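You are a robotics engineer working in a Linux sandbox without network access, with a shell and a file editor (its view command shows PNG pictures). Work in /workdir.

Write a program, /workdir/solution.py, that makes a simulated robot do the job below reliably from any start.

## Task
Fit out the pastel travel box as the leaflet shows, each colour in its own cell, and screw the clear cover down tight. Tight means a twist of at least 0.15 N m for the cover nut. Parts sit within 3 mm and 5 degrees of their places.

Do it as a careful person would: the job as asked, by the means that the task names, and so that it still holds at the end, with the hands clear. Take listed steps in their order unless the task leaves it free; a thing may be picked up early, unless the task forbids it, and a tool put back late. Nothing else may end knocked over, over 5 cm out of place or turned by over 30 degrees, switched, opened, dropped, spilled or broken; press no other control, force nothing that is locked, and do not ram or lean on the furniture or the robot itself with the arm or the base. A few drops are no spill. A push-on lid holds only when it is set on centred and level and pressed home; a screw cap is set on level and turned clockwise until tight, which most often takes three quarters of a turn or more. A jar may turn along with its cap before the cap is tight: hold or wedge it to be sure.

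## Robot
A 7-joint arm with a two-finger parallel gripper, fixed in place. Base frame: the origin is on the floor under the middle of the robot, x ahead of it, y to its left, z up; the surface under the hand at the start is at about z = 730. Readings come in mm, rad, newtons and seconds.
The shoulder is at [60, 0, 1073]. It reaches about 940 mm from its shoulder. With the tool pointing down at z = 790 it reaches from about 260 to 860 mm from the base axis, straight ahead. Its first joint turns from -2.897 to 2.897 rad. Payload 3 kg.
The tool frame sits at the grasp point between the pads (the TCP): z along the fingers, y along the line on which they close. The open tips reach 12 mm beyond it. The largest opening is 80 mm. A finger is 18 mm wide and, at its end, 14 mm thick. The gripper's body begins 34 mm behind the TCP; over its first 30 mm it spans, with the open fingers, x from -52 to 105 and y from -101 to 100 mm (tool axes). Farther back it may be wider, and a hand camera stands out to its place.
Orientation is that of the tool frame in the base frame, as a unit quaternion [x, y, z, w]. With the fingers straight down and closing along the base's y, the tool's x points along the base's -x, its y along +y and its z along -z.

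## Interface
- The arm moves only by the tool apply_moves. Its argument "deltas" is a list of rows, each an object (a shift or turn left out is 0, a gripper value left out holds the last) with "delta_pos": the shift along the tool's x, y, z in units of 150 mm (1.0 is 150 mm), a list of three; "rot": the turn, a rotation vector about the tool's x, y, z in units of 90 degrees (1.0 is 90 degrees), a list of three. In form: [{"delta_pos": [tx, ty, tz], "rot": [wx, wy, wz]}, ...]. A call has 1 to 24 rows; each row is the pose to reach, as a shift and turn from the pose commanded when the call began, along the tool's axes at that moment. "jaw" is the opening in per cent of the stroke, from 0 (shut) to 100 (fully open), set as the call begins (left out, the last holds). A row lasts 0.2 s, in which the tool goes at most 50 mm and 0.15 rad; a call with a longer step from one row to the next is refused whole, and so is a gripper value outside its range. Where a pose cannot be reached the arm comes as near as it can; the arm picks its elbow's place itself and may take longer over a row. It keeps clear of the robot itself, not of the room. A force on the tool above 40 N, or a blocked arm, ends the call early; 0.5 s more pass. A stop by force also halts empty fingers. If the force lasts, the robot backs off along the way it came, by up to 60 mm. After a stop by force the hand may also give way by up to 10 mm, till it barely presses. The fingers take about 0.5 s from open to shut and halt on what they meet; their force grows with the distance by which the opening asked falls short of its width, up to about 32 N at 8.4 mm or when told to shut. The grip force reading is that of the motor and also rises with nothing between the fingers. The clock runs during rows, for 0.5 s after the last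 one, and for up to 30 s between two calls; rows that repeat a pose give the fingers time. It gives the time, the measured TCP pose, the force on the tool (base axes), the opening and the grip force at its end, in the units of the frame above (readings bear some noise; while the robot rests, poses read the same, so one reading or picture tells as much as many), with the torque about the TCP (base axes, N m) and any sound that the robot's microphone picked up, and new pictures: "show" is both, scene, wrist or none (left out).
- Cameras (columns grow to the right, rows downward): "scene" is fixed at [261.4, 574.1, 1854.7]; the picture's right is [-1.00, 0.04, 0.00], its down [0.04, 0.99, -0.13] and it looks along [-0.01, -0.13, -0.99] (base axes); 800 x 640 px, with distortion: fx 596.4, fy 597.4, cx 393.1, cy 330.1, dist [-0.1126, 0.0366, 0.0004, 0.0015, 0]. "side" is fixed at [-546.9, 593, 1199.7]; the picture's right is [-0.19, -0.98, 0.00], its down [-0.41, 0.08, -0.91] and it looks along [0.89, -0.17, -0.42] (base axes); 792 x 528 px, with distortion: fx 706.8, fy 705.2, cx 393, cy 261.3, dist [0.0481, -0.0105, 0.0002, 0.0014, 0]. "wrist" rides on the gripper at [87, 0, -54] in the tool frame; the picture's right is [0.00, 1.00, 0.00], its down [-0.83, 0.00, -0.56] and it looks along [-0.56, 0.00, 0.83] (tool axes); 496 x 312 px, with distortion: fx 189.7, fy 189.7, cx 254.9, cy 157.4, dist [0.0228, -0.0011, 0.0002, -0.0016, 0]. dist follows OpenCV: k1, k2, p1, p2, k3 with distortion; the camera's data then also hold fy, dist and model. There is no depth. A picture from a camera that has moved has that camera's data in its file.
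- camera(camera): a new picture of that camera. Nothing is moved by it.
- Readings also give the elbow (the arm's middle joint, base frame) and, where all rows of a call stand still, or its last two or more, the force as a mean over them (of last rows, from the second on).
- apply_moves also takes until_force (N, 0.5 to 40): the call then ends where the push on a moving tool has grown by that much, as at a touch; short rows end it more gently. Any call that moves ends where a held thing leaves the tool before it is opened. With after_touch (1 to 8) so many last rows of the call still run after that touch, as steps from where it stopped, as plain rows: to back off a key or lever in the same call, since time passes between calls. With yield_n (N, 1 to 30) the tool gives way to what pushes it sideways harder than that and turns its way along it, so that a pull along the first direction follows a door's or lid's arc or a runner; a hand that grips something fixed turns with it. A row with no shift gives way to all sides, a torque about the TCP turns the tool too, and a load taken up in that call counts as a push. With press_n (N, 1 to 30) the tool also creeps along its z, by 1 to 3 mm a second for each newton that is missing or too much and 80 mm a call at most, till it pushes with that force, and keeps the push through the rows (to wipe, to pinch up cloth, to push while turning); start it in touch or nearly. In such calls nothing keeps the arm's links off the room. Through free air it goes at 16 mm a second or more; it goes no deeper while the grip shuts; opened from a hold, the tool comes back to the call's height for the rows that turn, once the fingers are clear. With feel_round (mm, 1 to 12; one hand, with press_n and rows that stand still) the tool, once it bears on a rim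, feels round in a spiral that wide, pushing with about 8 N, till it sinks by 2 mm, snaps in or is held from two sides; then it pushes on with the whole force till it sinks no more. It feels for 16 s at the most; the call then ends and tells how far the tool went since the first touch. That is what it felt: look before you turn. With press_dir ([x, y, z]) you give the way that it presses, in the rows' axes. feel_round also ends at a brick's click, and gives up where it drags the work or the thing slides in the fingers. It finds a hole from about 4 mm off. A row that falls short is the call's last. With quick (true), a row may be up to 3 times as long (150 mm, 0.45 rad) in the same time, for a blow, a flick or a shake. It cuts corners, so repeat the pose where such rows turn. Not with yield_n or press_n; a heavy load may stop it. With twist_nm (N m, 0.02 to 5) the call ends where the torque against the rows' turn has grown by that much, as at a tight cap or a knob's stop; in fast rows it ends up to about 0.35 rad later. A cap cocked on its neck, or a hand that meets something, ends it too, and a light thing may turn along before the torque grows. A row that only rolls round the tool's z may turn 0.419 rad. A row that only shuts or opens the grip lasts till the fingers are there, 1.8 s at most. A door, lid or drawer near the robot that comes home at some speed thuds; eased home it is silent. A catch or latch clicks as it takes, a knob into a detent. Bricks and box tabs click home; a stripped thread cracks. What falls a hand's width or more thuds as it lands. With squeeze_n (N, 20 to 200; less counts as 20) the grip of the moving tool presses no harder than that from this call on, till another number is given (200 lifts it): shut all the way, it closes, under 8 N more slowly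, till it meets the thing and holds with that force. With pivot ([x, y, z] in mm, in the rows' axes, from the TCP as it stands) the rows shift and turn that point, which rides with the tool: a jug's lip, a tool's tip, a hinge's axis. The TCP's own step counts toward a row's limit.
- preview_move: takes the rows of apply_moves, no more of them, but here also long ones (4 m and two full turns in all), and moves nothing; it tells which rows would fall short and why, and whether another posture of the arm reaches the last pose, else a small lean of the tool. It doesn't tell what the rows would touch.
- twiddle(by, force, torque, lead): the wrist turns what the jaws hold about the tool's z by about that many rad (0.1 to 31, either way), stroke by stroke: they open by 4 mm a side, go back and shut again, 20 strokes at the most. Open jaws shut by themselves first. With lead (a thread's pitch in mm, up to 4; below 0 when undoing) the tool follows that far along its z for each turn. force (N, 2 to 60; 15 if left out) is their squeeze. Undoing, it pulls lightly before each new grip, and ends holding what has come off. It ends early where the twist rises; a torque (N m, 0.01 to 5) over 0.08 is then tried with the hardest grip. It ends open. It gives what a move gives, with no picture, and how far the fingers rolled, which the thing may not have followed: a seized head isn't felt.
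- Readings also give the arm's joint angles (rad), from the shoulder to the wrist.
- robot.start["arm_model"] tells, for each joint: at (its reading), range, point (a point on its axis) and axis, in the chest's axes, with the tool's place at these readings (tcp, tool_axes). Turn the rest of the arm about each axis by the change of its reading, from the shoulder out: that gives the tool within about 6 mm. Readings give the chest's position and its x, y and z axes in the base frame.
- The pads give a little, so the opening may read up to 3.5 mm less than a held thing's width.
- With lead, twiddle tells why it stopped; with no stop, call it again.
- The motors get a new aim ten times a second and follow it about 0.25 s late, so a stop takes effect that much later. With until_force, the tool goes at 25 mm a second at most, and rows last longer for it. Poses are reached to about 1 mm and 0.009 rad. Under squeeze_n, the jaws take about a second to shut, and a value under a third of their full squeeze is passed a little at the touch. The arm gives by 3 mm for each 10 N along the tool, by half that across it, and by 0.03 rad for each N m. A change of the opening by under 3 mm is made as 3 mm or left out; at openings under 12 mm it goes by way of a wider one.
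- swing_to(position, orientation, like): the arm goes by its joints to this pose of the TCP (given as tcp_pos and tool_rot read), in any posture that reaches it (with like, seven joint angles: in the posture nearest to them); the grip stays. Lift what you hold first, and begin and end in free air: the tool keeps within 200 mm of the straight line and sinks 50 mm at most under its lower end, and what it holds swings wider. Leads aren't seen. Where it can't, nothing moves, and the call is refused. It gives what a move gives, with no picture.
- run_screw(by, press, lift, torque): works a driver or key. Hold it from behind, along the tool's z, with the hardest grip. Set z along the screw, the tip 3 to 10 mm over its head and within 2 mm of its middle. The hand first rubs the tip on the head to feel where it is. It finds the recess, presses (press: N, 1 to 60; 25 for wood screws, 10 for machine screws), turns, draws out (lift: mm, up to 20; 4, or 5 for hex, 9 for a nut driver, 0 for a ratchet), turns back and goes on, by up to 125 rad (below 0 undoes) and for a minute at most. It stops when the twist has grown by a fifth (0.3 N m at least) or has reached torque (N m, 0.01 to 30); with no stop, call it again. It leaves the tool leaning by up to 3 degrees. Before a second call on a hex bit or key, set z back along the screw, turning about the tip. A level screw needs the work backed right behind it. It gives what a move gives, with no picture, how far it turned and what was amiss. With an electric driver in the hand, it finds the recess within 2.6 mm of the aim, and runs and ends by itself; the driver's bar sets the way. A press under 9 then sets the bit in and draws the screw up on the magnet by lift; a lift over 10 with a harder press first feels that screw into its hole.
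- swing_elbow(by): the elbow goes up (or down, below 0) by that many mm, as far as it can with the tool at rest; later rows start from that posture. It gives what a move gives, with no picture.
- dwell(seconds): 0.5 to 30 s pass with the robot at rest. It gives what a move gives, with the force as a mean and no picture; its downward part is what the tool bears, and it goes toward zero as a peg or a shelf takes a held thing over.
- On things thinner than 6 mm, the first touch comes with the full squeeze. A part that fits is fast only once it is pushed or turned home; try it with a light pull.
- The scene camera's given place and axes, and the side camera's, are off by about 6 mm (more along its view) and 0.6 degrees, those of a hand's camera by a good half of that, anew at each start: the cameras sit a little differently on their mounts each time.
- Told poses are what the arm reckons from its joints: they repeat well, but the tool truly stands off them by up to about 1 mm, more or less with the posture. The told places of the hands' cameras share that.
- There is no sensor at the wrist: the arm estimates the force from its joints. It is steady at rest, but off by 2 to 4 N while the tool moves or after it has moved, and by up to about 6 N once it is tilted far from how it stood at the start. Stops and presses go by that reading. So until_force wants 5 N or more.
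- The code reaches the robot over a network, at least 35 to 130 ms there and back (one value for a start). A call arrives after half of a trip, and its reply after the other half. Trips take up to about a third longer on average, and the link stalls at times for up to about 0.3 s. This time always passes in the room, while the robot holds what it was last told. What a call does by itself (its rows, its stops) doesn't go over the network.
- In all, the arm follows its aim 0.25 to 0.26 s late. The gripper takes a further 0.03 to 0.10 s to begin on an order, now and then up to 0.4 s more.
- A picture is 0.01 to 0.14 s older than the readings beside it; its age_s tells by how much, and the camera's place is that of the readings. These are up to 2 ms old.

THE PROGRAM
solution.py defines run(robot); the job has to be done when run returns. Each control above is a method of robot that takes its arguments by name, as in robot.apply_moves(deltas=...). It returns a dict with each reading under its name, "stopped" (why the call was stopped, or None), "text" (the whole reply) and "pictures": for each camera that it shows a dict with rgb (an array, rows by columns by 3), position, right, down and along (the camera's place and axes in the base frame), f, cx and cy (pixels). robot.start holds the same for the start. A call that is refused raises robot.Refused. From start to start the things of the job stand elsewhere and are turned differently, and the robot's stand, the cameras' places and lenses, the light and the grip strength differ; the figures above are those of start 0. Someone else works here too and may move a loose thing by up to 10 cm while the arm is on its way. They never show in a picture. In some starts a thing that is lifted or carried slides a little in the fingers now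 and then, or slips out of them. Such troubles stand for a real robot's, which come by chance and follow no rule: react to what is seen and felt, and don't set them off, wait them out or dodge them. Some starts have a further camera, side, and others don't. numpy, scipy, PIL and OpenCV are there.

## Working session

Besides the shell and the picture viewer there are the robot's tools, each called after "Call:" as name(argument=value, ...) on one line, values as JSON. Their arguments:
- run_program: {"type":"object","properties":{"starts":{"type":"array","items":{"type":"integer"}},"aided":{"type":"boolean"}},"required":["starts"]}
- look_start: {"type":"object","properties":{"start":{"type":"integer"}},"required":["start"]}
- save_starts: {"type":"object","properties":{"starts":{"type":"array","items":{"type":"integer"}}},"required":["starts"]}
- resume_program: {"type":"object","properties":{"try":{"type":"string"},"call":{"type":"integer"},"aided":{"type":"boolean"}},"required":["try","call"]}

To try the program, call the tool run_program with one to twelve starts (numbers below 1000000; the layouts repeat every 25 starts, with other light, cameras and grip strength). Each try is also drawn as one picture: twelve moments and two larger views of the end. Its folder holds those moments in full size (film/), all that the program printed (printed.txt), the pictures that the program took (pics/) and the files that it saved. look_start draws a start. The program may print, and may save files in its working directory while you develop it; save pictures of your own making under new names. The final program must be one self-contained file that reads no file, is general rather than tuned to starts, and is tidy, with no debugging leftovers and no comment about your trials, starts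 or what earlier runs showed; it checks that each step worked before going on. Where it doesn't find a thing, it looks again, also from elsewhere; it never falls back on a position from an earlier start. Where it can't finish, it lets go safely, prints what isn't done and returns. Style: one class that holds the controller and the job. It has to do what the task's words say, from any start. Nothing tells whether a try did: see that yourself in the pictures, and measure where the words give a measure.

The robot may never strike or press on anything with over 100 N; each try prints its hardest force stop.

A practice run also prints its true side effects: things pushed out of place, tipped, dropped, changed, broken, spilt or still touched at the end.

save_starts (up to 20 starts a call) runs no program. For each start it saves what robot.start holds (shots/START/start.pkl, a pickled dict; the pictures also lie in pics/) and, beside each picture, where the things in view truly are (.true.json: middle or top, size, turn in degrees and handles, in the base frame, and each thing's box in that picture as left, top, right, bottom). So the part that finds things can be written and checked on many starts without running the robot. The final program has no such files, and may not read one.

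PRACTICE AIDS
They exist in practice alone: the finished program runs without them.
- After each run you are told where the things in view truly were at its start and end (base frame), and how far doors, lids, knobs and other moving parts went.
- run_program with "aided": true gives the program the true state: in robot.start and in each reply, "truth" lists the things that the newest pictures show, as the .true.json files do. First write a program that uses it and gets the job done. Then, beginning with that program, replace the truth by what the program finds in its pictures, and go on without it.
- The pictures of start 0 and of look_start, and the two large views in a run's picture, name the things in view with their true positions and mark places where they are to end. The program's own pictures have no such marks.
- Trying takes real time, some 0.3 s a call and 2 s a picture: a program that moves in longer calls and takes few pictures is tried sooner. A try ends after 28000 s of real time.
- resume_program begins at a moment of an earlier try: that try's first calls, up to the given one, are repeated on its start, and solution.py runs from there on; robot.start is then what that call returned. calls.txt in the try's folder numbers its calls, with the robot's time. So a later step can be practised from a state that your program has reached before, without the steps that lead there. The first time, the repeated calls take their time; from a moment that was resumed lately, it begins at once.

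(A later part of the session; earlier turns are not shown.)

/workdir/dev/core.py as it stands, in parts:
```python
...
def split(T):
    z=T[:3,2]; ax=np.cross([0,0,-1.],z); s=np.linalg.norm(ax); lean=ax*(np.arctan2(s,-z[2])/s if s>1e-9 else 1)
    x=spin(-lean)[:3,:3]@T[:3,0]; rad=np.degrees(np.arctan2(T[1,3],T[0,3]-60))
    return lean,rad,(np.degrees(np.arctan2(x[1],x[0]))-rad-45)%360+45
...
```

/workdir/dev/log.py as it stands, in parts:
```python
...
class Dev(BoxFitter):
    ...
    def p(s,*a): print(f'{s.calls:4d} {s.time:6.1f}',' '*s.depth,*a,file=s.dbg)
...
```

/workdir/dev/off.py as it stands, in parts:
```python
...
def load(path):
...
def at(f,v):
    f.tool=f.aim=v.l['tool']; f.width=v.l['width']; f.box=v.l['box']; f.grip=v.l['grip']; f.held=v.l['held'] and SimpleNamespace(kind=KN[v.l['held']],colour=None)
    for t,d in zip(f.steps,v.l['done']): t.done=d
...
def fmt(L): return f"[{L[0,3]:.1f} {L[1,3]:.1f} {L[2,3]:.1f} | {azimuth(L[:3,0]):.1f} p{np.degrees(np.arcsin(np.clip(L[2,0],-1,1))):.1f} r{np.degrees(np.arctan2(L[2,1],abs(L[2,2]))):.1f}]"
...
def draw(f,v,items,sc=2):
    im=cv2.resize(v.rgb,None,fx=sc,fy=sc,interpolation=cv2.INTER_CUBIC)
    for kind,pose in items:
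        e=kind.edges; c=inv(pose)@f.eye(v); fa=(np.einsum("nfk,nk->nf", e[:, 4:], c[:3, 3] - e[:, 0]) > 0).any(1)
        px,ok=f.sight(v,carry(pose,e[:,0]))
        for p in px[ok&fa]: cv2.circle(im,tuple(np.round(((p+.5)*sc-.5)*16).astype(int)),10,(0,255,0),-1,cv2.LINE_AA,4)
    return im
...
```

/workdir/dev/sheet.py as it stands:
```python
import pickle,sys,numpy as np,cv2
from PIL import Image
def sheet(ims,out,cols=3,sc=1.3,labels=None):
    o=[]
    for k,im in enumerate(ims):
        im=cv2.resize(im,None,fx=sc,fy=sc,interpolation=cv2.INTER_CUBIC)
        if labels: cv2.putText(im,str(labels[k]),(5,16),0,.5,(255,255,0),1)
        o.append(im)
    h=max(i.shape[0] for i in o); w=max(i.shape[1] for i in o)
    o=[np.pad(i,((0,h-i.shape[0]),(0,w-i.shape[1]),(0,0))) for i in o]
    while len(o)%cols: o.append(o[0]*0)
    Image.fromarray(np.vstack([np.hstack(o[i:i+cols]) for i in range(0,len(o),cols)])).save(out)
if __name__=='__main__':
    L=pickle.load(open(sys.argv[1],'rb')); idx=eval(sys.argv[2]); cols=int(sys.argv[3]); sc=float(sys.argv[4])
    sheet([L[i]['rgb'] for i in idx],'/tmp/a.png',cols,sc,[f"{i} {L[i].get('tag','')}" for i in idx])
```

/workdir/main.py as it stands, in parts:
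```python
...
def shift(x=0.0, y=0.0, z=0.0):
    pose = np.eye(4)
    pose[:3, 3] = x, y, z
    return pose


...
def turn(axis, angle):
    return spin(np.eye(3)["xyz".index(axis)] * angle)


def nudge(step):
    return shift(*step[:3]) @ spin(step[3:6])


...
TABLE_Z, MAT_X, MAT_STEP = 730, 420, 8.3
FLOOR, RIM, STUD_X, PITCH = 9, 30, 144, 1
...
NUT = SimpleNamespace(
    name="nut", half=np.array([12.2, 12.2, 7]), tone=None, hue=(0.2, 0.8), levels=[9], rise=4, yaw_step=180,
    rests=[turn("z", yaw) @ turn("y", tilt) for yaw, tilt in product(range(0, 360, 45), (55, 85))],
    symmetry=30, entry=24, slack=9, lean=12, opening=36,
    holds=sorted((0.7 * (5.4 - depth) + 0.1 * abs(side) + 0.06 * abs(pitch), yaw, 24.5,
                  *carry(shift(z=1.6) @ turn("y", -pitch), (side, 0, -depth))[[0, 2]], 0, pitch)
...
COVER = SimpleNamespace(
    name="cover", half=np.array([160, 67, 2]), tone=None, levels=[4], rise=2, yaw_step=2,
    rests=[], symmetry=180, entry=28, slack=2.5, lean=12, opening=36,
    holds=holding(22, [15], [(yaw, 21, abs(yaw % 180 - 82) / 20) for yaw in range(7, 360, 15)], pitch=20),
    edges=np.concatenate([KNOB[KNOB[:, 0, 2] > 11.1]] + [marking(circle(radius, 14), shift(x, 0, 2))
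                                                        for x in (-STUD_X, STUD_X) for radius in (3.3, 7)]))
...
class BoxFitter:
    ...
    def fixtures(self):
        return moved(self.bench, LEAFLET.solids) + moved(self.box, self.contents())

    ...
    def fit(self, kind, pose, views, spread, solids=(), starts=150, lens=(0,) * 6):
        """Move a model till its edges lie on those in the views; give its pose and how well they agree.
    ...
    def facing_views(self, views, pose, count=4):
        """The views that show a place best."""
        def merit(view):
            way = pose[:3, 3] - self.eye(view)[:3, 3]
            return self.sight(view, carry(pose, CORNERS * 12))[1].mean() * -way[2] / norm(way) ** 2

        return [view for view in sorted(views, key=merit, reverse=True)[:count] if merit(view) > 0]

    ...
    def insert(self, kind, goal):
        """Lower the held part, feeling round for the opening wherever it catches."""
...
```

```bash
cd /workdir; for d in runs/050_*; do echo "# $d"; grep -E "FAULT|TROUBLE|passed its" $d/dbg.txt | cut -c1-130 | head -24; done
```

```text
# runs/050_start64
 143  257.9    FAULT drop [-59.0 61.6 92.5 | 90.9 p-0.1 r-0.1]
 145  260.0    TROUBLE dropped
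 300  489.6  FAULT part 75
 302  494.3    TROUBLE the pastel is not where it was
 441  709.2  FAULT box 73
 576  891.0    FAULT drop [-53.5 -81.2 105.2 | 165.2 p0.4 r0.1]
 578  893.3    TROUBLE dropped
 715 1078.8    FAULT drop [136.5 8.8 105.6 | 136.3 p0.1 r-0.1]
 717 1081.1    TROUBLE dropped
 772 1149.6    TROUBLE the cover is not to be seen
 824 1224.4    TROUBLE the cover is not to be seen
 877 1297.9    TROUBLE the cover is not to be seen
 929 1372.0    TROUBLE the cover is not to be seen
 982 1442.2    TROUBLE the cover is not to be seen
# runs/050_start65
 158  306.1    FAULT drop [0.3 9.0 94.7 | 0.0 p0.3 r-0.0]
 160  308.5    TROUBLE dropped
 325  551.1  FAULT part 56
 327  556.0    TROUBLE the pastel is not where it was
 397  681.1  FAULT box 55
 522  844.9    FAULT drop [-122.5 2.7 107.0 | 4.3 p-0.8 r-0.1]
 524  847.2    TROUBLE dropped
 577  917.6    TROUBLE the grey pastel is not to be seen
 756 1195.4    FAULT drop [143.3 0.0 114.8 | -0.0 p-0.2 r0.1]
 758 1197.7    TROUBLE dropped
# runs/050_start66
 104  210.2    FAULT drop [-7.7 16.7 94.4 | -76.1 p-2.6 r0.8]
 106  212.6    TROUBLE dropped
 171  345.1    STOP [421.6 -86.6 13.3 | -89.8 p0.5 r0.1] F [ 2.1 -0.4 -0.1] w 14.7 stopped in row 11: the force on the tool passed
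 323  602.2  FAULT part 33
 326  610.4    TROUBLE the pastel is not where it was
 483  839.1  FAULT box 76
 568  964.4    FAULT drop [-81.6 -73.8 106.5 | 1.9 p3.6 r-0.3]
 570  966.8    TROUBLE dropped
 935 1433.3    FAULT drop [35.9 -80.8 109.9 | 13.7 p-0.1 r0.0]
 937 1435.8    TROUBLE dropped
1013 1574.9    TROUBLE the hand cannot get at the nut
1092 1725.5    TROUBLE the hand cannot get at the nut
1169 1868.8    TROUBLE the hand cannot get at the nut
1250 2016.8    TROUBLE the hand cannot get at the nut
1369 2269.3    TROUBLE the hand cannot get at the nut
# runs/050_start68
 158  267.8    FAULT drop [0.0 -49.8 91.0 | -0.1 p0.0 r0.0]
 160  270.1    TROUBLE dropped
 329  525.4  FAULT part 55
 331  529.7    TROUBLE the pastel is not where it was
 470  742.4  FAULT box 86
 484  779.5    TROUBLE something is in the way of the pastel
 626  973.2    FAULT drop [39.1 -50.6 108.6 | 178.9 p-1.5 r0.2]
 628  975.5    TROUBLE dropped
 734 1118.3    FAULT drop [166.3 0.6 103.2 | 127.4 p0.0 r0.3]
 736 1121.0    TROUBLE dropped
 789 1183.8    TROUBLE the cover is not to be seen
 842 1259.3    TROUBLE the cover is not to be seen
 894 1336.2    TROUBLE the cover is not to be seen
 947 1410.7    TROUBLE the cover is not to be seen
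1001 1486.7    TROUBLE the cover is not to be seen
# runs/050_start69
 188  332.9    FAULT drop [-0.1 -28.2 95.5 | 0.0 p0.2 r-0.0]
 190  335.4    TROUBLE dropped
 269  495.3    TROUBLE the long divider does not go in
 413  733.1  FAULT part 69
 415  737.9    TROUBLE the pastel is not where it was
 542  925.7  FAULT box 73
 553  951.4    TROUBLE something is in the way of the pastel
 655 1109.5    TROUBLE the way was cut short (the arm fell short)
 725 1226.3    TROUBLE the way was cut short (the arm fell short)
 792 1337.7    TROUBLE the way was cut short (the arm fell short)
 859 1426.5    TROUBLE the white pastel is not to be seen
 926 1544.6    TROUBLE the way was cut short (the arm fell short)
 994 1657.6    TROUBLE the way was cut short (the arm fell short)
# runs/050_start70
 195  320.4    FAULT drop [0.4 -37.5 94.2 | -0.3 p0.0 r0.0]
 197  322.6    TROUBLE dropped
 275  479.1    TROUBLE the long divider does not go in
 428  735.2  FAULT part 35
 430  740.0    TROUBLE the pastel is not where it was
 555  907.6  FAULT box 58
 586  955.3    TROUBLE the purple pastel is not in its place
 679 1100.2    FAULT drop [-96.3 -38.0 109.3 | 0.0 p0.0 r-0.1]
 681 1102.9    TROUBLE dropped
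1063 1576.8    FAULT drop [9.2 -45.9 111.8 | 42.3 p-0.1 r-0.1]
1065 1579.1    TROUBLE dropped
# runs/050_start80
 108  178.8    FAULT drop [-129.7 49.1 91.4 | 64.9 p0.2 r-0.2]
 110  181.1    TROUBLE dropped
 359  568.3  FAULT part 22
 361  573.1    TROUBLE the pastel is not where it was
 433  697.4  FAULT box 72
 561  877.2    FAULT drop [-117.1 -15.6 106.8 | 22.1 p0.5 r0.5]
 563  879.4    TROUBLE dropped
 710 1083.2    FAULT drop [58.5 -1.1 107.4 | 161.2 p0.1 r0.0]
 712 1085.4    TROUBLE dropped
 766 1152.8    TROUBLE the cover is not to be seen
 818 1231.0    TROUBLE the cover is not to be seen
 872 1312.0    TROUBLE the cover is not to be seen
 926 1392.8    TROUBLE the cover is not to be seen
 978 1465.9    TROUBLE the cover is not to be seen
# runs/050_start82
 135  297.1    FAULT drop [-18.7 31.0 92.9 | -61.8 p-5.0 r2.7]
 137  299.1    TROUBLE dropped
 310  578.6  FAULT part 35
 312  582.2    TROUBLE the pastel is not where it was
 485  836.4  FAULT box 63
 534  906.4    FAULT drop [-76.1 -16.0 107.7 | 7.3 p1.0 r1.2]
 536  908.8    TROUBLE dropped
 590  981.9    TROUBLE the grey pastel is not to be seen
 895 1451.7    TROUBLE the cover is not where it was
 980 1577.9    FAULT drop [143.5 -0.5 115.2 | 29.9 p0.0 r-0.0]
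 982 1580.3    TROUBLE dropped
```

```bash
cd /workdir && cat dev/off.py; cat dev/x9.py; cat dev/st.py; sed -n '/^ 542/,$p' runs/050_start69/dbg.txt | sed 's/stopped in row \([0-9]*\): the force on the tool changed.*/row \1/' | cut -c1-220 | grep -v "^.\{14\} *\(grey\|brown\|black\|nut\|cover\) " | head -60
```

```text
import sys,pickle,json,glob,time; sys.path.insert(0,'/workdir'); sys.path.insert(0,'/workdir/dev')
from main import *
from sheet import sheet
np.set_printoptions(precision=1,suppress=True,linewidth=200)
KN={k.name:k for k in KINDS}
def load(path):
    if not path.startswith('/'): path='/workdir/runs/'+path
    D=pickle.load(open(path+'/log.pkl','rb')); f=BoxFitter(SimpleNamespace(start=D['start'])); f.path=path
    f.box,f.bench,f.lens=D['box'],D['bench'],D['lens']; V=[]; f.aim=f.tool
    if 'leaflet' in D: f.bench=D['leaflet']@shift(19.3,-152.6)
    for i,l in enumerate(D['log']):
        f.tool=l['tool']; f.width=l['width']; v=f.view_of(l,l['cam']=='wrist'); v.tag=l['tag']; v.truth=l['truth']; v.n=i; v.rgb=l['rgb']; v.l=l; V.append(v)
    f.D=D
    if 'white' in D: f.white=D['white']
    else: w=np.median(f.colours(V[2:12],f.box@shift(z=9),(110,35)),0); f.white=w/w.mean()
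    return f,V
def state(f,i):
    S=pickle.load(open(f.path+'/states.pkl','rb'))[i]; f.box,f.aim=S['box'],S['aim']
    for t,d in zip(f.steps,S['done']): t.done=d
    f.parts=[SimpleNamespace(kind=KN[n],colour=c,pose=p,quality=q) for n,c,p,q in S['parts']]
def at(f,v):
    f.tool=f.aim=v.l['tool']; f.width=v.l['width']; f.box=v.l['box']; f.grip=v.l['grip']; f.held=v.l['held'] and SimpleNamespace(kind=KN[v.l['held']],colour=None)
    for t,d in zip(f.steps,v.l['done']): t.done=d
def truths(V):
    T=[]
    for v in V:
        for t in v.truth or []:
            if not any(u['name']==t['name'] and norm(np.subtract(u['centre'],t['centre']))<8 for u in T): T.append(t)
    return T
def fmt(L): return f"[{L[0,3]:.1f} {L[1,3]:.1f} {L[2,3]:.1f} | {azimuth(L[:3,0]):.1f} p{np.degrees(np.arcsin(np.clip(L[2,0],-1,1))):.1f} r{np.degrees(np.arctan2(L[2,1],abs(L[2,2]))):.1f}]"
def loc(s,T): return fmt(inv(s.bench)@T)
def draw(f,v,items,sc=2):
    im=cv2.resize(v.rgb,None,fx=sc,fy=sc,interpolation=cv2.INTER_CUBIC)
    for kind,pose in items:
        e=kind.edges; c=inv(pose)@f.eye(v); fa=(np.einsum("nfk,nk->nf", e[:, 4:], c[:3, 3] - e[:, 0]) > 0).any(1)
        px,ok=f.sight(v,carry(pose,e[:,0]))
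        for p in px[ok&fa]: cv2.circle(im,tuple(np.round(((p+.5)*sc-.5)*16).astype(int)),10,(0,255,0),-1,cv2.LINE_AA,4)
    return im
RUNS={int(p.split('start')[1]):p for p in sorted(glob.glob('/workdir/runs/009_*')+glob.glob('/workdir/runs/010_*'))}

def run(robot):
    s=Dev(robot); s.restore(STATE)
    try: JOB(s)
    except Exception: s.p(traceback.format_exc()[-200:].replace('\n',' ')); print('failed')
    finally: s.save()
# st.py run index -> prints STATE=... for a resume
import sys,pickle,numpy as np
S=pickle.load(open('/workdir/runs/'+sys.argv[1]+'/states.pkl','rb'))[int(sys.argv[2])]
def c(x):
    if isinstance(x,np.ndarray): return x.tolist()
    if isinstance(x,(list,tuple)): return [c(y) for y in x]
    if isinstance(x,np.generic): return x.item()
    return x
print('\nSTATE=',{k:c(v) for k,v in S.items()}); print('call',S['call'],'done',sum(S['done']),file=sys.stderr)
 542  925.7    box [173] [0.1 -0.2 0.0 | -0.1 p0.0 r0.0] 0.63 0.71 
 542  925.7    inspect 173 [1.0 0.0 0.0 | 1.0 p0.0 r0.0] 0.72 blue
 542  925.7  FAULT box 73
 542  925.7  == 12 purple real 1382
 544  932.2    locate [174] purple [-451.4 83.3 1.1 | 71.9 p0.0 r-0.0] 0.79
 546  937.1    locate [174, 175] purple [-451.5 83.3 1.3 | 72.1 p-0.0 r0.0] 0.74
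 550  943.4    take [-448.3 79.7 14.7 | -15.9 p-19.9 r-6.4] gap 4.1 cost 6.6 direct False t 0.5 w 49.6 [0.8 -0.0 13.6 | -90.0 p-0.0 r20.0]
 550  943.4    set down [-140.0 50.0 9.5 | -77.8 p0.0 r0.0]
 553  951.4    STOP [-212.8 4.1 54.7 | -161.2 p-20.0 r0.3] F [1.2 0.  2.4] w 49.6 row 4
 553  951.4    TROUBLE something is in the way of the pastel
 553  951.4  == recover
 557  957.6  box [176] [-1.8 -6.6 0.0 | 6.9 p0.0 r0.0] 0.19 0.21 LOW
 557  957.6  box [176] [-63.5 -25.8 0.0 | 6.9 p0.0 r0.0] 0.69 0.7 
 557  957.6  regain 176 [-63.5 -25.8 0.0 | 6.9 p0.0 r0.0]
 557  957.6  set down [20.0 -150.0 9.5 | -30.0 p0.0 r0.0]
 559  964.2  settle [18.0 -153.4 62.6 | -120.0 p-20.0 r0.0] [ 0.6  0.2 -0.1] [-0.2  0.   0.1] [ 1.3  0.4 -1.1  2.8 -0.9 -0.2  1.8]
 560  967.1  STOP [16.8 -155.3 24.4 | -120.3 p-20.0 r0.1] F [ 0.1 -0.8  0.5] w 49.4 row 11
 567  978.9  settle [0.7 55.8 179.5 | -90.0 p20.0 r0.0] [ 0.   0.3 -0.2] [-0.2  0.   0.2] [ 2.9 -0.6 -2.6  1.7 -0.2  1.3  0.3]
 568  978.9  box [177] [-0.1 0.1 0.0 | 0.0 p0.0 r0.0] 0.68 0.69 
 568  978.9  box [177] [-0.1 0.1 0.0 | 0.0 p0.0 r0.0] 0.69 0.69 
 568  978.9  regain 177 [-0.1 0.1 0.0 | 0.0 p0.0 r0.0]
 570  983.6  settle [-10.4 154.6 153.5 | -90.0 p20.0 r0.0] [ 0.2 -0.  -0.5] [ 0.   0.  -0.2] [ 2.9 -1.1 -2.3  1.1 -0.6  1.6  0.4]
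 573  987.5  settle [260.4 151.5 183.1 | -90.0 p10.0 r0.0] [ 0.2  0.  -0.2] [ 0.  -0.  -0.1] [ 2.6 -0.8 -2.6  1.4 -0.4  1.3  0. ]
 576  991.0  settle [435.2 136.5 167.7 | -90.0 p10.0 r0.0] [ 0.1  0.2 -0.5] [ 0.1 -0.  -0.1] [ 2.4 -0.9 -2.7  1.1 -0.5  1.4 -0.2]
 579  994.2  settle [417.8 -59.1 166.1 | -90.0 p20.0 r0.0] [ 0.1  0.7 -0.1] [ 0.  -0.1 -0.2] [ 2.1 -0.5 -2.5  1.9 -0.5  1.2 -0.2]
 582  997.5  settle [247.9 -66.5 173.8 | -90.0 p20.0 r0.0] [ 0.5 -0.1  0.4] [ 0.1 -0.1 -0.1] [ 2.4 -0.2 -2.6  2.2 -0.2  1.1 -0.1]
 585 1001.0  settle [3.6 -65.2 157.8 | -90.0 p20.0 r0.0] [ 0.7  0.7 -0.4] [ 0.1 -0.1 -0.1] [ 2.6 -0.3 -2.4  2.2 -0.2  1.   0.4]
 588 1004.5  settle [-241.8 -57.9 151.4 | -90.0 p20.0 r0.0] [ 0.7  0.3 -0.3] [ 0.  -0.1 -0.2] [ 2.8 -0.9 -2.1  1.8 -0.6  1.2  1. ]
 590 1005.8  SHORT [-465.2 -94.3 159.4 | -90.0 p10.0 r0.0] at [-308.7 -68.1 154.9 | -90.5 p17.0 r-0.2] [ 2.9 -1.5 -1.6  1.6 -1.2  1.6  1.3] ['out of reach, approached as far as the arm can: row 2 (row 2: joint 1 at its e
 591 1006.9  SHORT [-262.7 97.2 191.4 | -90.0 p0.0 r0.0] at [-294.4 -22.6 164.0 | -90.5 p12.2 r-0.0] [ 2.9 -1.4 -1.6  1.6 -1.2  1.6  1.3] ['out of reach, approached as far as the arm can: row 2 (row 2: joint 1 at its end
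 592 1007.8  SHORT [-493.6 -20.2 216.2 | -90.0 p-25.0 r0.0] at [-296.1 -22.7 165.0 | -90.5 p12.2 r0.1] [ 2.9 -1.5 -1.6  1.5 -1.3  1.6  1.3] ['out of reach, approached as far as the arm can: row 1 (row 1: joint 1 at its e
 593 1008.7  SHORT [-494.4 8.8 208.2 | -0.0 p-12.0 r0.0] at [-296.0 -22.9 164.8 | -90.1 p12.2 r0.0] [ 2.9 -1.5 -1.6  1.5 -1.3  1.6  1.3] ['out of reach, approached as far as the arm can: row 1 (row 1: joint 1 at its end 
 594 1009.6  SHORT [-415.8 -3.0 171.3 | 0.0 p10.0 r0.0] at [-296.1 -22.9 164.7 | -89.7 p11.9 r0.3] [ 2.9 -1.5 -1.6  1.5 -1.3  1.6  1.3] ['out of reach, approached as far as the arm can: row 1 (row 1: joint 1 at its end (
 595 1010.5  SHORT [-313.7 -1.7 173.2 | 0.0 p20.0 r0.0] at [-295.3 -22.3 164.9 | -86.7 p11.5 r0.6] [ 2.9 -1.5 -1.6  1.6 -1.3  1.6  1.2] ['out of reach, approached as far as the arm can: row 1 (row 1: joint 1 at its end (
 598 1016.4  settle [-179.0 5.9 159.6 | 0.0 p20.0 r0.0] [ 0.2 -2.4  0.4] [ 0.9 -0.7 -0.9] [ 2.8 -0.9 -2.   1.7 -1.   1.4 -0.4]
 601 1019.6  settle [-37.6 4.6 158.4 | 0.0 p20.0 r0.0] [-0.4 -0.   0.1] [-0.1 -0.   0.1] [ 2.8 -0.5 -2.3  2.1 -0.8  1.1 -0.7]
 604 1022.8  settle [96.4 12.1 146.6 | 0.0 p20.0 r0.0] [-0.3  0.1  0.3] [-0.1 -0.  -0. ] [ 2.7 -0.4 -2.5  2.2 -0.8  0.9 -0.9]
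 607 1026.0  settle [230.5 7.7 160.1 | 0.0 p20.0 r0.0] [-0.1 -0.   0.3] [-0.1  0.1 -0. ] [ 2.4 -0.3 -2.6  2.2 -0.8  0.8 -1.1]
 610 1029.0  settle [370.1 2.0 162.8 | 0.0 p20.0 r0.0] [ 0.4 -0.   0.4] [-0.2  0.  -0. ] [ 2.2 -0.4 -2.6  2.1 -0.8  0.7 -1.3]
 613 1039.2  settle [-120.4 122.2 112.0 | -90.0 p20.0 r0.0] [0.  0.9 0.4] [0.2 0.1 0.1] [ 2.9 -1.3 -2.   1.1 -0.9  1.6  0.7]
 616 1042.5  settle [0.3 115.7 124.0 | -90.0 p20.0 r0.0] [ 0.1 -0.3  0.1] [0.2 0.  0.2] [ 2.8 -0.9 -2.5  1.4 -0.4  1.4  0.4]
 619 1046.4  settle [106.3 118.1 105.2 | -90.0 p20.0 r0.0] [ 0.5  0.9 -0.5] [0.2 0.  0.1] [ 2.8 -0.8 -2.7  1.5 -0.3  1.3  0.2]
 622 1052.1  settle [-178.8 -54.9 108.8 | 0.0 p20.0 r0.0] [ 0.7 -0.1 -0. ] [ 0.1 -0.   0.1] [ 2.8 -0.8 -2.1  2.  -1.   1.3 -0.3]
 625 1055.8  settle [-65.5 -44.8 100.1 | 0.0 p20.0 r0.0] [-0.2  0.6  0.1] [ 0.1 -0.   0.1] [ 2.9 -0.5 -2.4  2.2 -0.8  0.9 -0.5]
 628 1058.8  settle [49.9 -54.8 118.4 | 0.0 p20.0 r0.0] [-0.3  0.4  0.4] [ 0.1 -0.  -0. ] [ 2.7 -0.3 -2.5  2.4 -0.8  0.8 -0.7]
 629 1058.8  survey 8 to pic 195
 629 1058.8      purple 0.63 [22.1 -148.7 9.6 | 149.9 p-0.0 r0.1]
 629 1058.8      white 0.42 [-483.9 29.6 8.9 | 131.0 p0.7 r0.3]
 629 1058.8  == 12 purple real 1526
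 631 1080.3    settle [-28.5 -119.4 67.5 | -30.1 p20.0 r0.0] [-0.1  0.7  0.1] [-0.1 -0.1  0.1] [ 2.8 -0.4 -2.4  2.4 -0.7  0.9 -0.1]
 632 1080.3    locate [196] purple [21.4 -148.0 9.5 | 150.0 p0.0 r0.0] 0.76
 634 1083.3    settle [21.4 -148.0 69.0 | -30.0 p-0.0 r0.0] [-0.4  0.4 -0.5] [ 0.2 -0.1 -0.1] [ 2.5 -0.3 -2.4  2.7 -0.7  0.3 -0.3]
 635 1083.3    locate [196, 197] purple [21.3 -148.1 9.7 | 149.9 p-0.0 r0.0] 0.7
 639 1088.9    take [21.4 -148.0 24.0 | -30.0 p-0.0 r0.0] gap 12.0 cost 0.0 direct True t 0.0 w 18.1 [0.0 -0.0 13.9 | 180.0 p0.0 r0.0]
 642 1093.3    settle [96.8 2.1 112.4 | 0.3 p0.0 r0.0] [0.2 0.8 0.1] [-0.1 -0.1  0. ] [ 2.4 -0.4 -2.4  2.3 -0.5  0.6 -1.2]
 643 1093.3    box [198] [-0.1 -0.0 0.0 | 0.0 p0.0 r0.0] 0.63 0.61 
 643 1093.3    grip 198 [-0.5 0.1 13.7 | -180.0 p0.1 r-0.0] 0.59 0.62 0.6
 646 1097.1    settle [97.2 2.1 62.2 | 0.3 p-0.1 r-0.0] [-0.6 -0.1  0.4] [-0.1 -0.   0. ] [ 2.5 -0.5 -2.6  2.2 -0.6  0.5 -1.1]
 647 1097.1    box [199] [-0.3 -0.3 0.0 | 0.0 p0.0 r0.0] 0.61 0.6 
 647 1097.1    grip 199 [-0.6 0.2 13.3 | -180.0 p-0.1 r-0.0] 0.59 0.65 0.5
```

```bash
cd /workdir && sed -n '/^ 935/,$p' runs/050_start66/dbg.txt | sed 's/stopped in row \([0-9]*\): the force on the tool changed.*/row \1/' | cut -c1-150 | head -34; cat dev/sheet.py; ls runs/050_start64/film | tail -4; cat > /tmp/a.py <<'E'
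import sys; sys.path.insert(0,'/workdir/dev')
from off import *
ims=[]
for r in ('050_start64','050_start68','050_start80','050_start66'):
    f,V=load(r); ims+= [V[-5].rgb, V[-2].rgb]; del f,V
im=np.vstack([np.hstack(ims[i:i+2]) for i in range(0,8,2)])
cv2.imwrite('/tmp/a.png',im[...,::-1])
E
python /tmp/a.py
```

```text
 935 1433.3    FAULT drop [35.9 -80.8 109.9 | 13.7 p-0.1 r0.0]
 937 1435.8    TROUBLE dropped
 937 1435.8  == recover
 941 1440.2  box [233] [-0.1 0.0 0.0 | 0.0 p0.0 r0.0] 0.58 0.6 
 941 1440.2  box [233] [-0.0 0.0 0.0 | 0.0 p0.0 r0.0] 0.58 0.6 
 941 1440.2  regain 233 [-0.0 0.0 0.0 | 0.0 p0.0 r0.0]
 989 1497.3  survey 1 to pic 257
 989 1497.3      nut 0.57 [40.9 -115.4 5.2 | 0.0 p-0.0 r0.1]
 989 1497.3  == 19 nut real 2286
 991 1530.4    locate [258]  [40.6 -116.7 7.0 | 0.0 p0.0 r-0.0] 0.68
 993 1531.9    locate [258, 259]  [40.3 -115.8 3.9 | 0.5 p-1.0 r2.3] 0.5
 995 1537.6    locate [258, 260]  [40.1 -115.6 3.5 | 0.6 p-1.5 r2.8] 0.5
 999 1544.0    take [40.5 -116.3 16.5 | -69.5 p-2.5 r0.2] gap 4.0 cost 3.1 direct True t 3.6 w 23.4 [-0.3 -0.0 12.1 | -70.0 p-0.0 r-0.0]
1001 1546.0    box [261] [-0.0 0.6 0.0 | -0.0 p0.0 r0.0] 0.55 0.52 
1001 1546.0    grip 261 [-1.1 0.2 11.3 | -70.0 p0.0 r-0.0] 0.46 0.53 1.1
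1003 1547.5    box [262] [-0.3 -0.5 0.0 | -0.0 p0.0 r0.0] 0.53 0.52 
1003 1547.5    grip 262 [-1.1 0.3 11.5 | -70.0 p0.1 r-0.1] 0.4 0.46 0.3
1004 1548.5    goal [-143.0 -0.4 52.5 | -40.0 p0.1 r-0.0] off [0.2 -0.3 -19.7 | 0.1 p0.1 r-0.0]
1006 1551.5    set down [-40.0 -130.0 7.0 | -0.1 p0.0 r0.0]
1008 1557.2    STOP [-36.4 -132.8 15.9 | -69.8 p0.2 r0.2] F [1.  0.  0.3] w 23.1 row 11
1013 1574.9    locate [263]  [-39.5 -131.3 1.9 | -0.5 p0.8 r-1.6] 0.52
1013 1574.9    no grasp [-39.5 -131.3 1.9 | -0.5 p0.8 r-1.6] 5.1
1013 1574.9    take [-41.6 -131.3 16.9 | 39.9 p30.0 r-0.0] gap 2.0 cost 18.3 direct False t 5.1 w 40.2 
1013 1574.9    TROUBLE the hand cannot get at the nut
1013 1574.9  == recover
1018 1589.3  box [264] [0.7 0.0 0.0 | -0.0 p0.0 r0.0] 0.57 0.58 
1018 1589.3  box [264] [0.7 -0.0 0.0 | -0.0 p0.0 r0.0] 0.58 0.59 
1018 1589.3  regain 264 [0.7 -0.0 0.0 | -0.0 p0.0 r0.0]
1069 1648.6  survey 1 to pic 288
1069 1648.6      nut 0.55 [-38.9 -130.3 5.6 | -0.0 p0.0 r0.0]
1069 1648.6  == 19 nut real 2458
1071 1681.3    locate [289]  [-39.4 -131.7 7.0 | -0.0 p0.0 r-0.0] 0.68
1073 1682.8    locate [289, 290]  [-39.9 -130.7 3.1 | -0.6 p-1.5 r2.9] 0.49
1075 1687.5    locate [289, 291]  [-40.1 -130.7 3.6 | -0.8 p-1.6 r3.3] 0.5
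import pickle,sys,numpy as np,cv2
from PIL import Image
def sheet(ims,out,cols=3,sc=1.3,labels=None):
    o=[]
    for k,im in enumerate(ims):
        im=cv2.resize(im,None,fx=sc,fy=sc,interpolation=cv2.INTER_CUBIC)
        if labels: cv2.putText(im,str(labels[k]),(5,16),0,.5,(255,255,0),1)
        o.append(im)
    h=max(i.shape[0] for i in o); w=max(i.shape[1] for i in o)
    o=[np.pad(i,((0,h-i.shape[0]),(0,w-i.shape[1]),(0,0))) for i in o]
    while len(o)%cols: o.append(o[0]*0)
    Image.fromarray(np.vstack([np.hstack(o[i:i+cols]) for i in range(0,len(o),cols)])).save(out)
if __name__=='__main__':
    L=pickle.load(open(sys.argv[1],'rb')); idx=eval(sys.argv[2]); cols=int(sys.argv[3]); sc=float(sys.argv[4])
    sheet([L[i]['rgb'] for i in idx],'/tmp/a.png',cols,sc,[f"{i} {L[i].get('tag','')}" for i in idx])
08_929s.png
09_1092s.png
10_1288s.png
11_1450s.png
```

View /tmp/a.png

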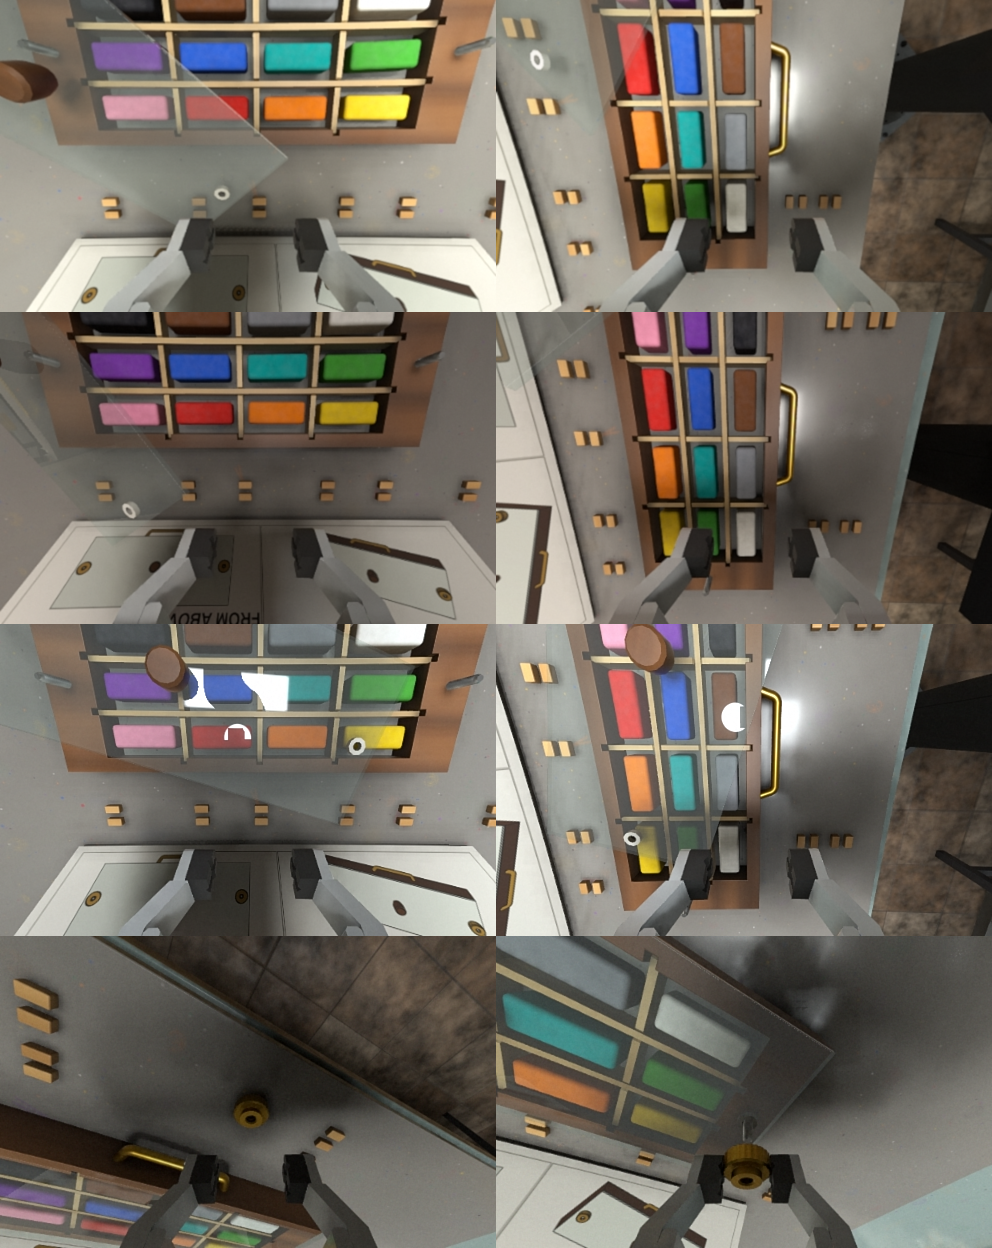

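```bash
cd /workdir && cat > /tmp/b.py <<'E'
import sys,re; sys.path.insert(0,'/workdir/dev')
from off import *
for r in sys.argv[1:]:
    f,V=load(r); step=None; out=[]
    for l in open(f.path+'/dbg.txt'):
        w=l.split()
        if len(w)>4 and w[2]=='==' and w[3]!='recover': step=w[4]
        m=re.search(r'locate \[([\d, ]+)\] +\[(\S+) (\S+) (\S+) \| (\S+) p(\S+) r(\S+)\] (\S+)',l)
        if m and step=='nut':
            vs=[V[int(i)] for i in m[1].split(',')]; x,y,z,a,p,rr,q=map(float,m.groups()[1:])
            if abs(p)>20: continue
            at(f,vs[-1]); g=-MAT_STEP*(abs(x)>MAT_X); res=[]
            for flip in (0,180):
                P,Q=f.fit(NUT,f.bench@shift(x,y,7+g)@turn('x',flip),vs,(3,3,.7,.3,.3,0),f.fixtures()); res.append(f'{Q:.2f}/{(inv(f.bench)@P)[2,3]-g:.1f}')
            out.append(f'{len(vs)}v '+' '.join(res))
    print(r,' | '.join(out)); del f,V
E
python /tmp/b.py 050_start66 050_start65 050_start70 049_start100 049_start101 049_start104 049_start109 049_start112 049_start122 049_start83 049_start85 049_start86 049_start96 049_start98 049_start99 047_start69 048_start69
```

```text
050_start66 1v 0.68/6.6 0.64/7.1 | 2v 0.60/7.6 0.33/7.7 | 2v 0.62/7.8 0.34/7.8 | 1v 0.63/6.6 0.62/7.1 | 2v 0.60/7.4 0.34/7.5 | 1v 0.68/7.0 0.54/7.3 | 2v 0.49/5.7 0.58/7.6 | 2v 0.48/5.6 0.59/7.4 | 1v 0.64/6.9 0.49/7.1 | 1v 0.68/7.0 0.51/7.3 | 2v 0.46/6.0 0.56/7.3 | 2v 0.48/5.7 0.54/7.5 | 1v 0.64/6.8 0.49/7.0 | 1v 0.71/7.0 0.55/7.3 | 2v 0.45/5.7 0.57/7.3 | 2v 0.50/5.6 0.57/7.6 | 1v 0.63/6.9 0.48/7.1 | 1v 0.67/7.1 0.56/7.3 | 2v 0.48/5.8 0.59/7.6 | 2v 0.51/5.7 0.60/7.7 | 2v 0.52/5.9 0.60/7.7 | 1v 0.63/6.8 0.50/7.1 | 1v 0.67/7.1 0.54/7.3 | 2v 0.46/5.8 0.58/7.4 | 2v 0.46/5.7 0.56/7.5 | 1v 0.63/6.8 0.50/7.1 | 2v 0.62/6.7 0.49/6.9 | 2v 0.47/5.4 0.49/7.6 | 2v 0.50/4.9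 0.56/7.4 | 2v 0.48/4.7 0.54/7.4 | 1v 0.62/6.8 0.48/7.1
050_start65 1v 0.71/7.0 0.49/7.5 | 2v 0.66/7.0 0.49/8.0 | 1v 0.65/6.6 0.62/7.0 | 2v 0.63/7.2 0.40/9.6
050_start70 1v 0.71/6.6 0.62/7.1 | 2v 0.69/7.0 0.47/9.6 | 1v 0.63/6.5 0.61/7.0 | 2v 0.62/7.1 0.41/9.6 | 1v 0.42/7.0 0.37/7.0 | 2v 0.38/7.0 0.38/7.0 | 2v 0.40/7.0 0.39/7.0
049_start100 1v 0.74/7.2 0.40/7.3 | 2v 0.65/7.6 0.35/8.4 | 1v 0.56/7.4 0.29/6.9 | 2v 0.62/7.4 0.35/7.7
049_start101 1v 0.63/7.2 0.36/7.4 | 2v 0.66/7.3 0.40/8.3 | 1v 0.70/6.7 0.60/7.1 | 2v 0.66/7.4 0.39/9.5 | 2v 0.67/7.0 0.46/9.6
049_start104 1v 0.70/6.9 0.57/7.2 | 2v 0.67/7.5 0.39/8.8 | 1v 0.67/6.6 0.60/7.2 | 2v 0.64/7.3 0.40/9.8
049_start109 1v 0.59/6.5 0.60/7.0 | 2v 0.61/6.6 0.46/9.2 | 1v 0.70/6.9 0.55/7.2 | 2v 0.69/6.9 0.48/8.8
049_start112 1v 0.64/7.0 0.50/7.2 | 2v 0.64/7.2 0.42/8.7 | 1v 0.65/6.7 0.62/7.1 | 2v 0.63/6.8 0.48/9.2
049_start122 1v 0.71/7.1 0.48/7.6 | 2v 0.66/7.9 0.41/8.5 | 1v 0.58/7.4 0.30/7.0 | 2v 0.63/8.0 0.38/8.2
049_start83 1v 0.50/7.4 0.30/7.0 | 2v 0.60/7.9 0.38/7.9 | 1v 0.69/6.7 0.57/7.2 | 2v 0.65/7.1 0.45/9.8
049_start85 1v 0.75/6.7 0.58/7.3 | 2v 0.65/7.3 0.42/9.9 | 1v 0.76/7.0 0.52/7.3 | 2v 0.64/7.5 0.35/8.2
049_start86 1v 0.66/7.2 0.39/7.2 | 2v 0.67/7.7 0.34/8.2
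049_start96 1v 0.68/6.9 0.52/7.2 | 2v 0.26/6.9 0.20/7.3 | 1v 0.72/7.0 0.49/7.3 | 2v 0.68/7.4 0.42/8.8
049_start98 1v 0.68/7.1 0.47/7.5 | 2v 0.63/7.8 0.39/8.5 | 1v 0.53/7.5 0.35/7.0 | 2v 0.59/8.0 0.35/8.0
049_start99 1v 0.75/6.7 0.59/7.2 | 2v 0.67/7.3 0.44/9.7 | 1v 0.77/6.7 0.59/7.2 | 2v 0.64/7.4 0.38/9.6
047_start69 
048_start69 1v 0.70/7.0 0.54/7.3 | 2v 0.49/5.5 0.57/7.5 | 2v 0.52/5.7 0.57/7.9 | 2v 0.51/5.6 0.57/7.7 | 1v 0.51/6.7 0.67/6.8 | 2v 0.43/4.3 0.58/6.8 | 1v 0.64/7.3 0.59/6.9 | 2v 0.65/7.5 0.42/9.9
```

```bash
cd /workdir && cat > /tmp/c.py <<'E'
import sys,re; sys.path.insert(0,'/workdir/dev')
from off import *
ims=[]
for r in ('050_start64','050_start68','050_start80'):
    f,V=load(r); txt=open(f.path+'/dbg.txt').read()
    x,y,z,a=map(float,re.findall(r'FAULT drop \[(\S+) (\S+) (\S+) \| (\S+)',txt)[-1])
    n=[int(k) for k in re.findall(r'survey \d+ to pic (\d+)',txt)][-5:]
    for k in n[:2]:
        vs=V[k-23:k+1]; at(f,vs[-1]); f.parts=[]
        res=[]; t=time.time()
        for zz in (20,32,45):
          for p in (0,10,-10):
            g=f.box@shift(x,y,zz)@turn('z',a)@turn('y',p)
            fv=f.facing_views(vs,g,6)
            P,Q=f.fit(COVER,g,fv,(10,10,8,6,5,4),(),400); res.append((Q,P))
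        res.sort(key=lambda c:-c[0]); print(r,k,(x,y,a),round(time.time()-t,1),*[f'{q:.2f}{fmt(inv(f.box)@P)}' for q,P in res[:3]])
    ims+=[draw(f,v,[(COVER,res[0][1])],1) for v in f.facing_views(vs,res[0][1],2)]
    del f,V
sheet(ims,'/tmp/a.png',2,1)
E
python /tmp/c.py
```

```text
050_start64 251 (136.5, 8.8, 136.3) 1.8 0.56[137.4 19.0 48.0 | 137.9 p-10.7 r11.2] 0.33[139.0 19.3 33.2 | 138.2 p-5.3 r1.4] 0.23[142.6 23.0 32.3 | 136.6 p-6.9 r-10.8]
050_start64 276 (136.5, 8.8, 136.3) 1.8 0.35[136.0 16.7 34.7 | 136.7 p-5.8 r11.4] 0.32[131.8 11.9 42.3 | 134.3 p-8.5 r9.2] 0.20[133.2 10.7 21.0 | 134.4 p-0.1 r0.5]
050_start68 265 (166.3, 0.6, 127.4) 1.7 0.43[173.1 -1.3 42.4 | 125.0 p4.8 r15.2] 0.30[175.1 4.3 26.2 | 127.2 p10.8 r-3.1] 0.29[177.3 0.9 26.7 | 123.7 p-0.1 r-3.1]
050_start68 290 (166.3, 0.6, 127.4) 1.5 0.32[175.0 1.0 35.1 | 126.2 p8.2 r5.1] 0.32[173.3 -0.8 41.3 | 125.4 p5.0 r-9.7] 0.32[174.1 3.6 26.4 | 126.7 p10.5 r-0.5]
050_start80 248 (58.5, -1.1, 161.2) 1.5 0.61[58.2 -2.2 45.1 | 161.1 p-4.6 r-2.7] 0.57[58.2 -2.2 45.0 | 161.1 p-4.6 r-2.6] 0.40[58.1 -1.6 32.2 | 161.3 p0.2 r-2.2]
050_start80 273 (58.5, -1.1, 161.2) 1.5 0.43[57.2 -1.6 31.5 | 161.1 p0.3 r-1.4] 0.36[61.0 -1.9 32.0 | 161.2 p-9.1 r-3.5] 0.34[58.6 -5.0 46.4 | 159.0 p-11.0 r6.4]
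```

View /tmp/a.png

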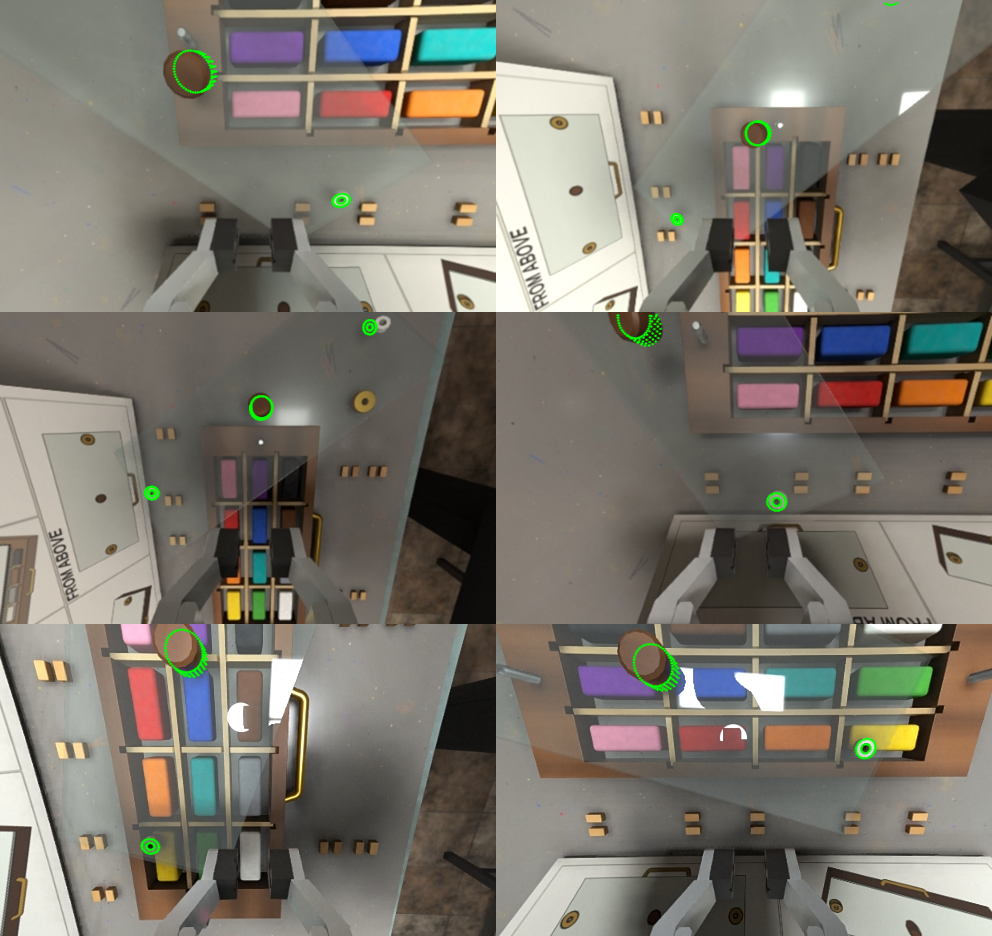

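```bash
cd /workdir && cat > /tmp/c.py <<'E'
import sys,re; sys.path.insert(0,'/workdir/dev')
from off import *
def trace(f,pose,vs):
    best=f.fit(COVER,pose,vs,(5,5,5,4,2,2))
    for i in range(60):
        pivot=shift(x=STUD_X*f.random.integers(-1,2))
        step=f.random.normal(size=6)*((0,0,0,4,5,2) if pivot[0,3] else (6,6,8,4,5,2))
        best=max(best,f.fit(COVER,best[0]@pivot@nudge(step)@inv(pivot),vs,(5,5,5,4,2,2),starts=60),key=lambda c:c[1])
    return best
for r in ('050_start64','050_start68','050_start80'):
    f,V=load(r); txt=open(f.path+'/dbg.txt').read()
    x,y,z,a=map(float,re.findall(r'FAULT drop \[(\S+) (\S+) (\S+) \| (\S+)',txt)[-1])
    n=[int(k) for k in re.findall(r'survey \d+ to pic (\d+)',txt)][-5:]
    for k in n:
        vs=V[k-23:k+1]; at(f,vs[-1]); f.parts=[]
        t=time.time(); g=f.box@shift(x,y,42)@turn('z',a)@nudge(f.random.normal(size=6)*(8,8,0,0,0,2))
        P,Q=trace(f,g,f.facing_views(vs,g,6))
        print(r,k,round(time.time()-t,1),f'{Q:.2f}{fmt(inv(f.box)@P)}')
    del f,V
E
python /tmp/c.py
```

```text
050_start64 251 6.4 0.56[137.4 19.0 48.0 | 137.9 p-10.7 r11.5]
050_start64 276 4.6 0.53[137.2 19.1 47.7 | 137.8 p-10.7 r11.7]
050_start64 301 5.7 0.56[137.4 19.0 47.8 | 137.8 p-10.7 r11.8]
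050_start64 326 4.1 0.52[137.3 19.4 47.5 | 137.8 p-10.6 r11.6]
050_start64 351 4.1 0.55[137.1 19.4 47.3 | 137.8 p-10.5 r12.4]
050_start68 265 4.9 0.60[173.1 -1.4 42.3 | 125.4 p5.1 r21.8]
050_start68 290 4.6 0.62[173.1 -1.3 42.4 | 125.4 p5.0 r22.7]
050_start68 315 5.1 0.59[173.1 -1.3 42.4 | 125.4 p5.1 r21.8]
050_start68 340 4.5 0.61[173.1 -1.3 42.2 | 125.3 p5.0 r22.0]
050_start68 365 4.4 0.55[173.1 -1.2 42.4 | 125.4 p5.1 r21.7]
050_start80 248 4.8 0.57[58.3 -2.2 45.0 | 161.1 p-4.5 r-2.6]
050_start80 273 4.6 0.56[58.1 -1.9 45.3 | 161.1 p-4.6 r-3.3]
050_start80 298 3.7 0.58[57.9 -1.9 45.4 | 161.1 p-4.7 r-2.1]
050_start80 323 3.8 0.61[58.2 -1.8 45.2 | 161.1 p-4.6 r-3.0]
050_start80 348 3.9 0.25[35.8 13.4 41.7 | 163.5 p-17.9 r-6.0]
```

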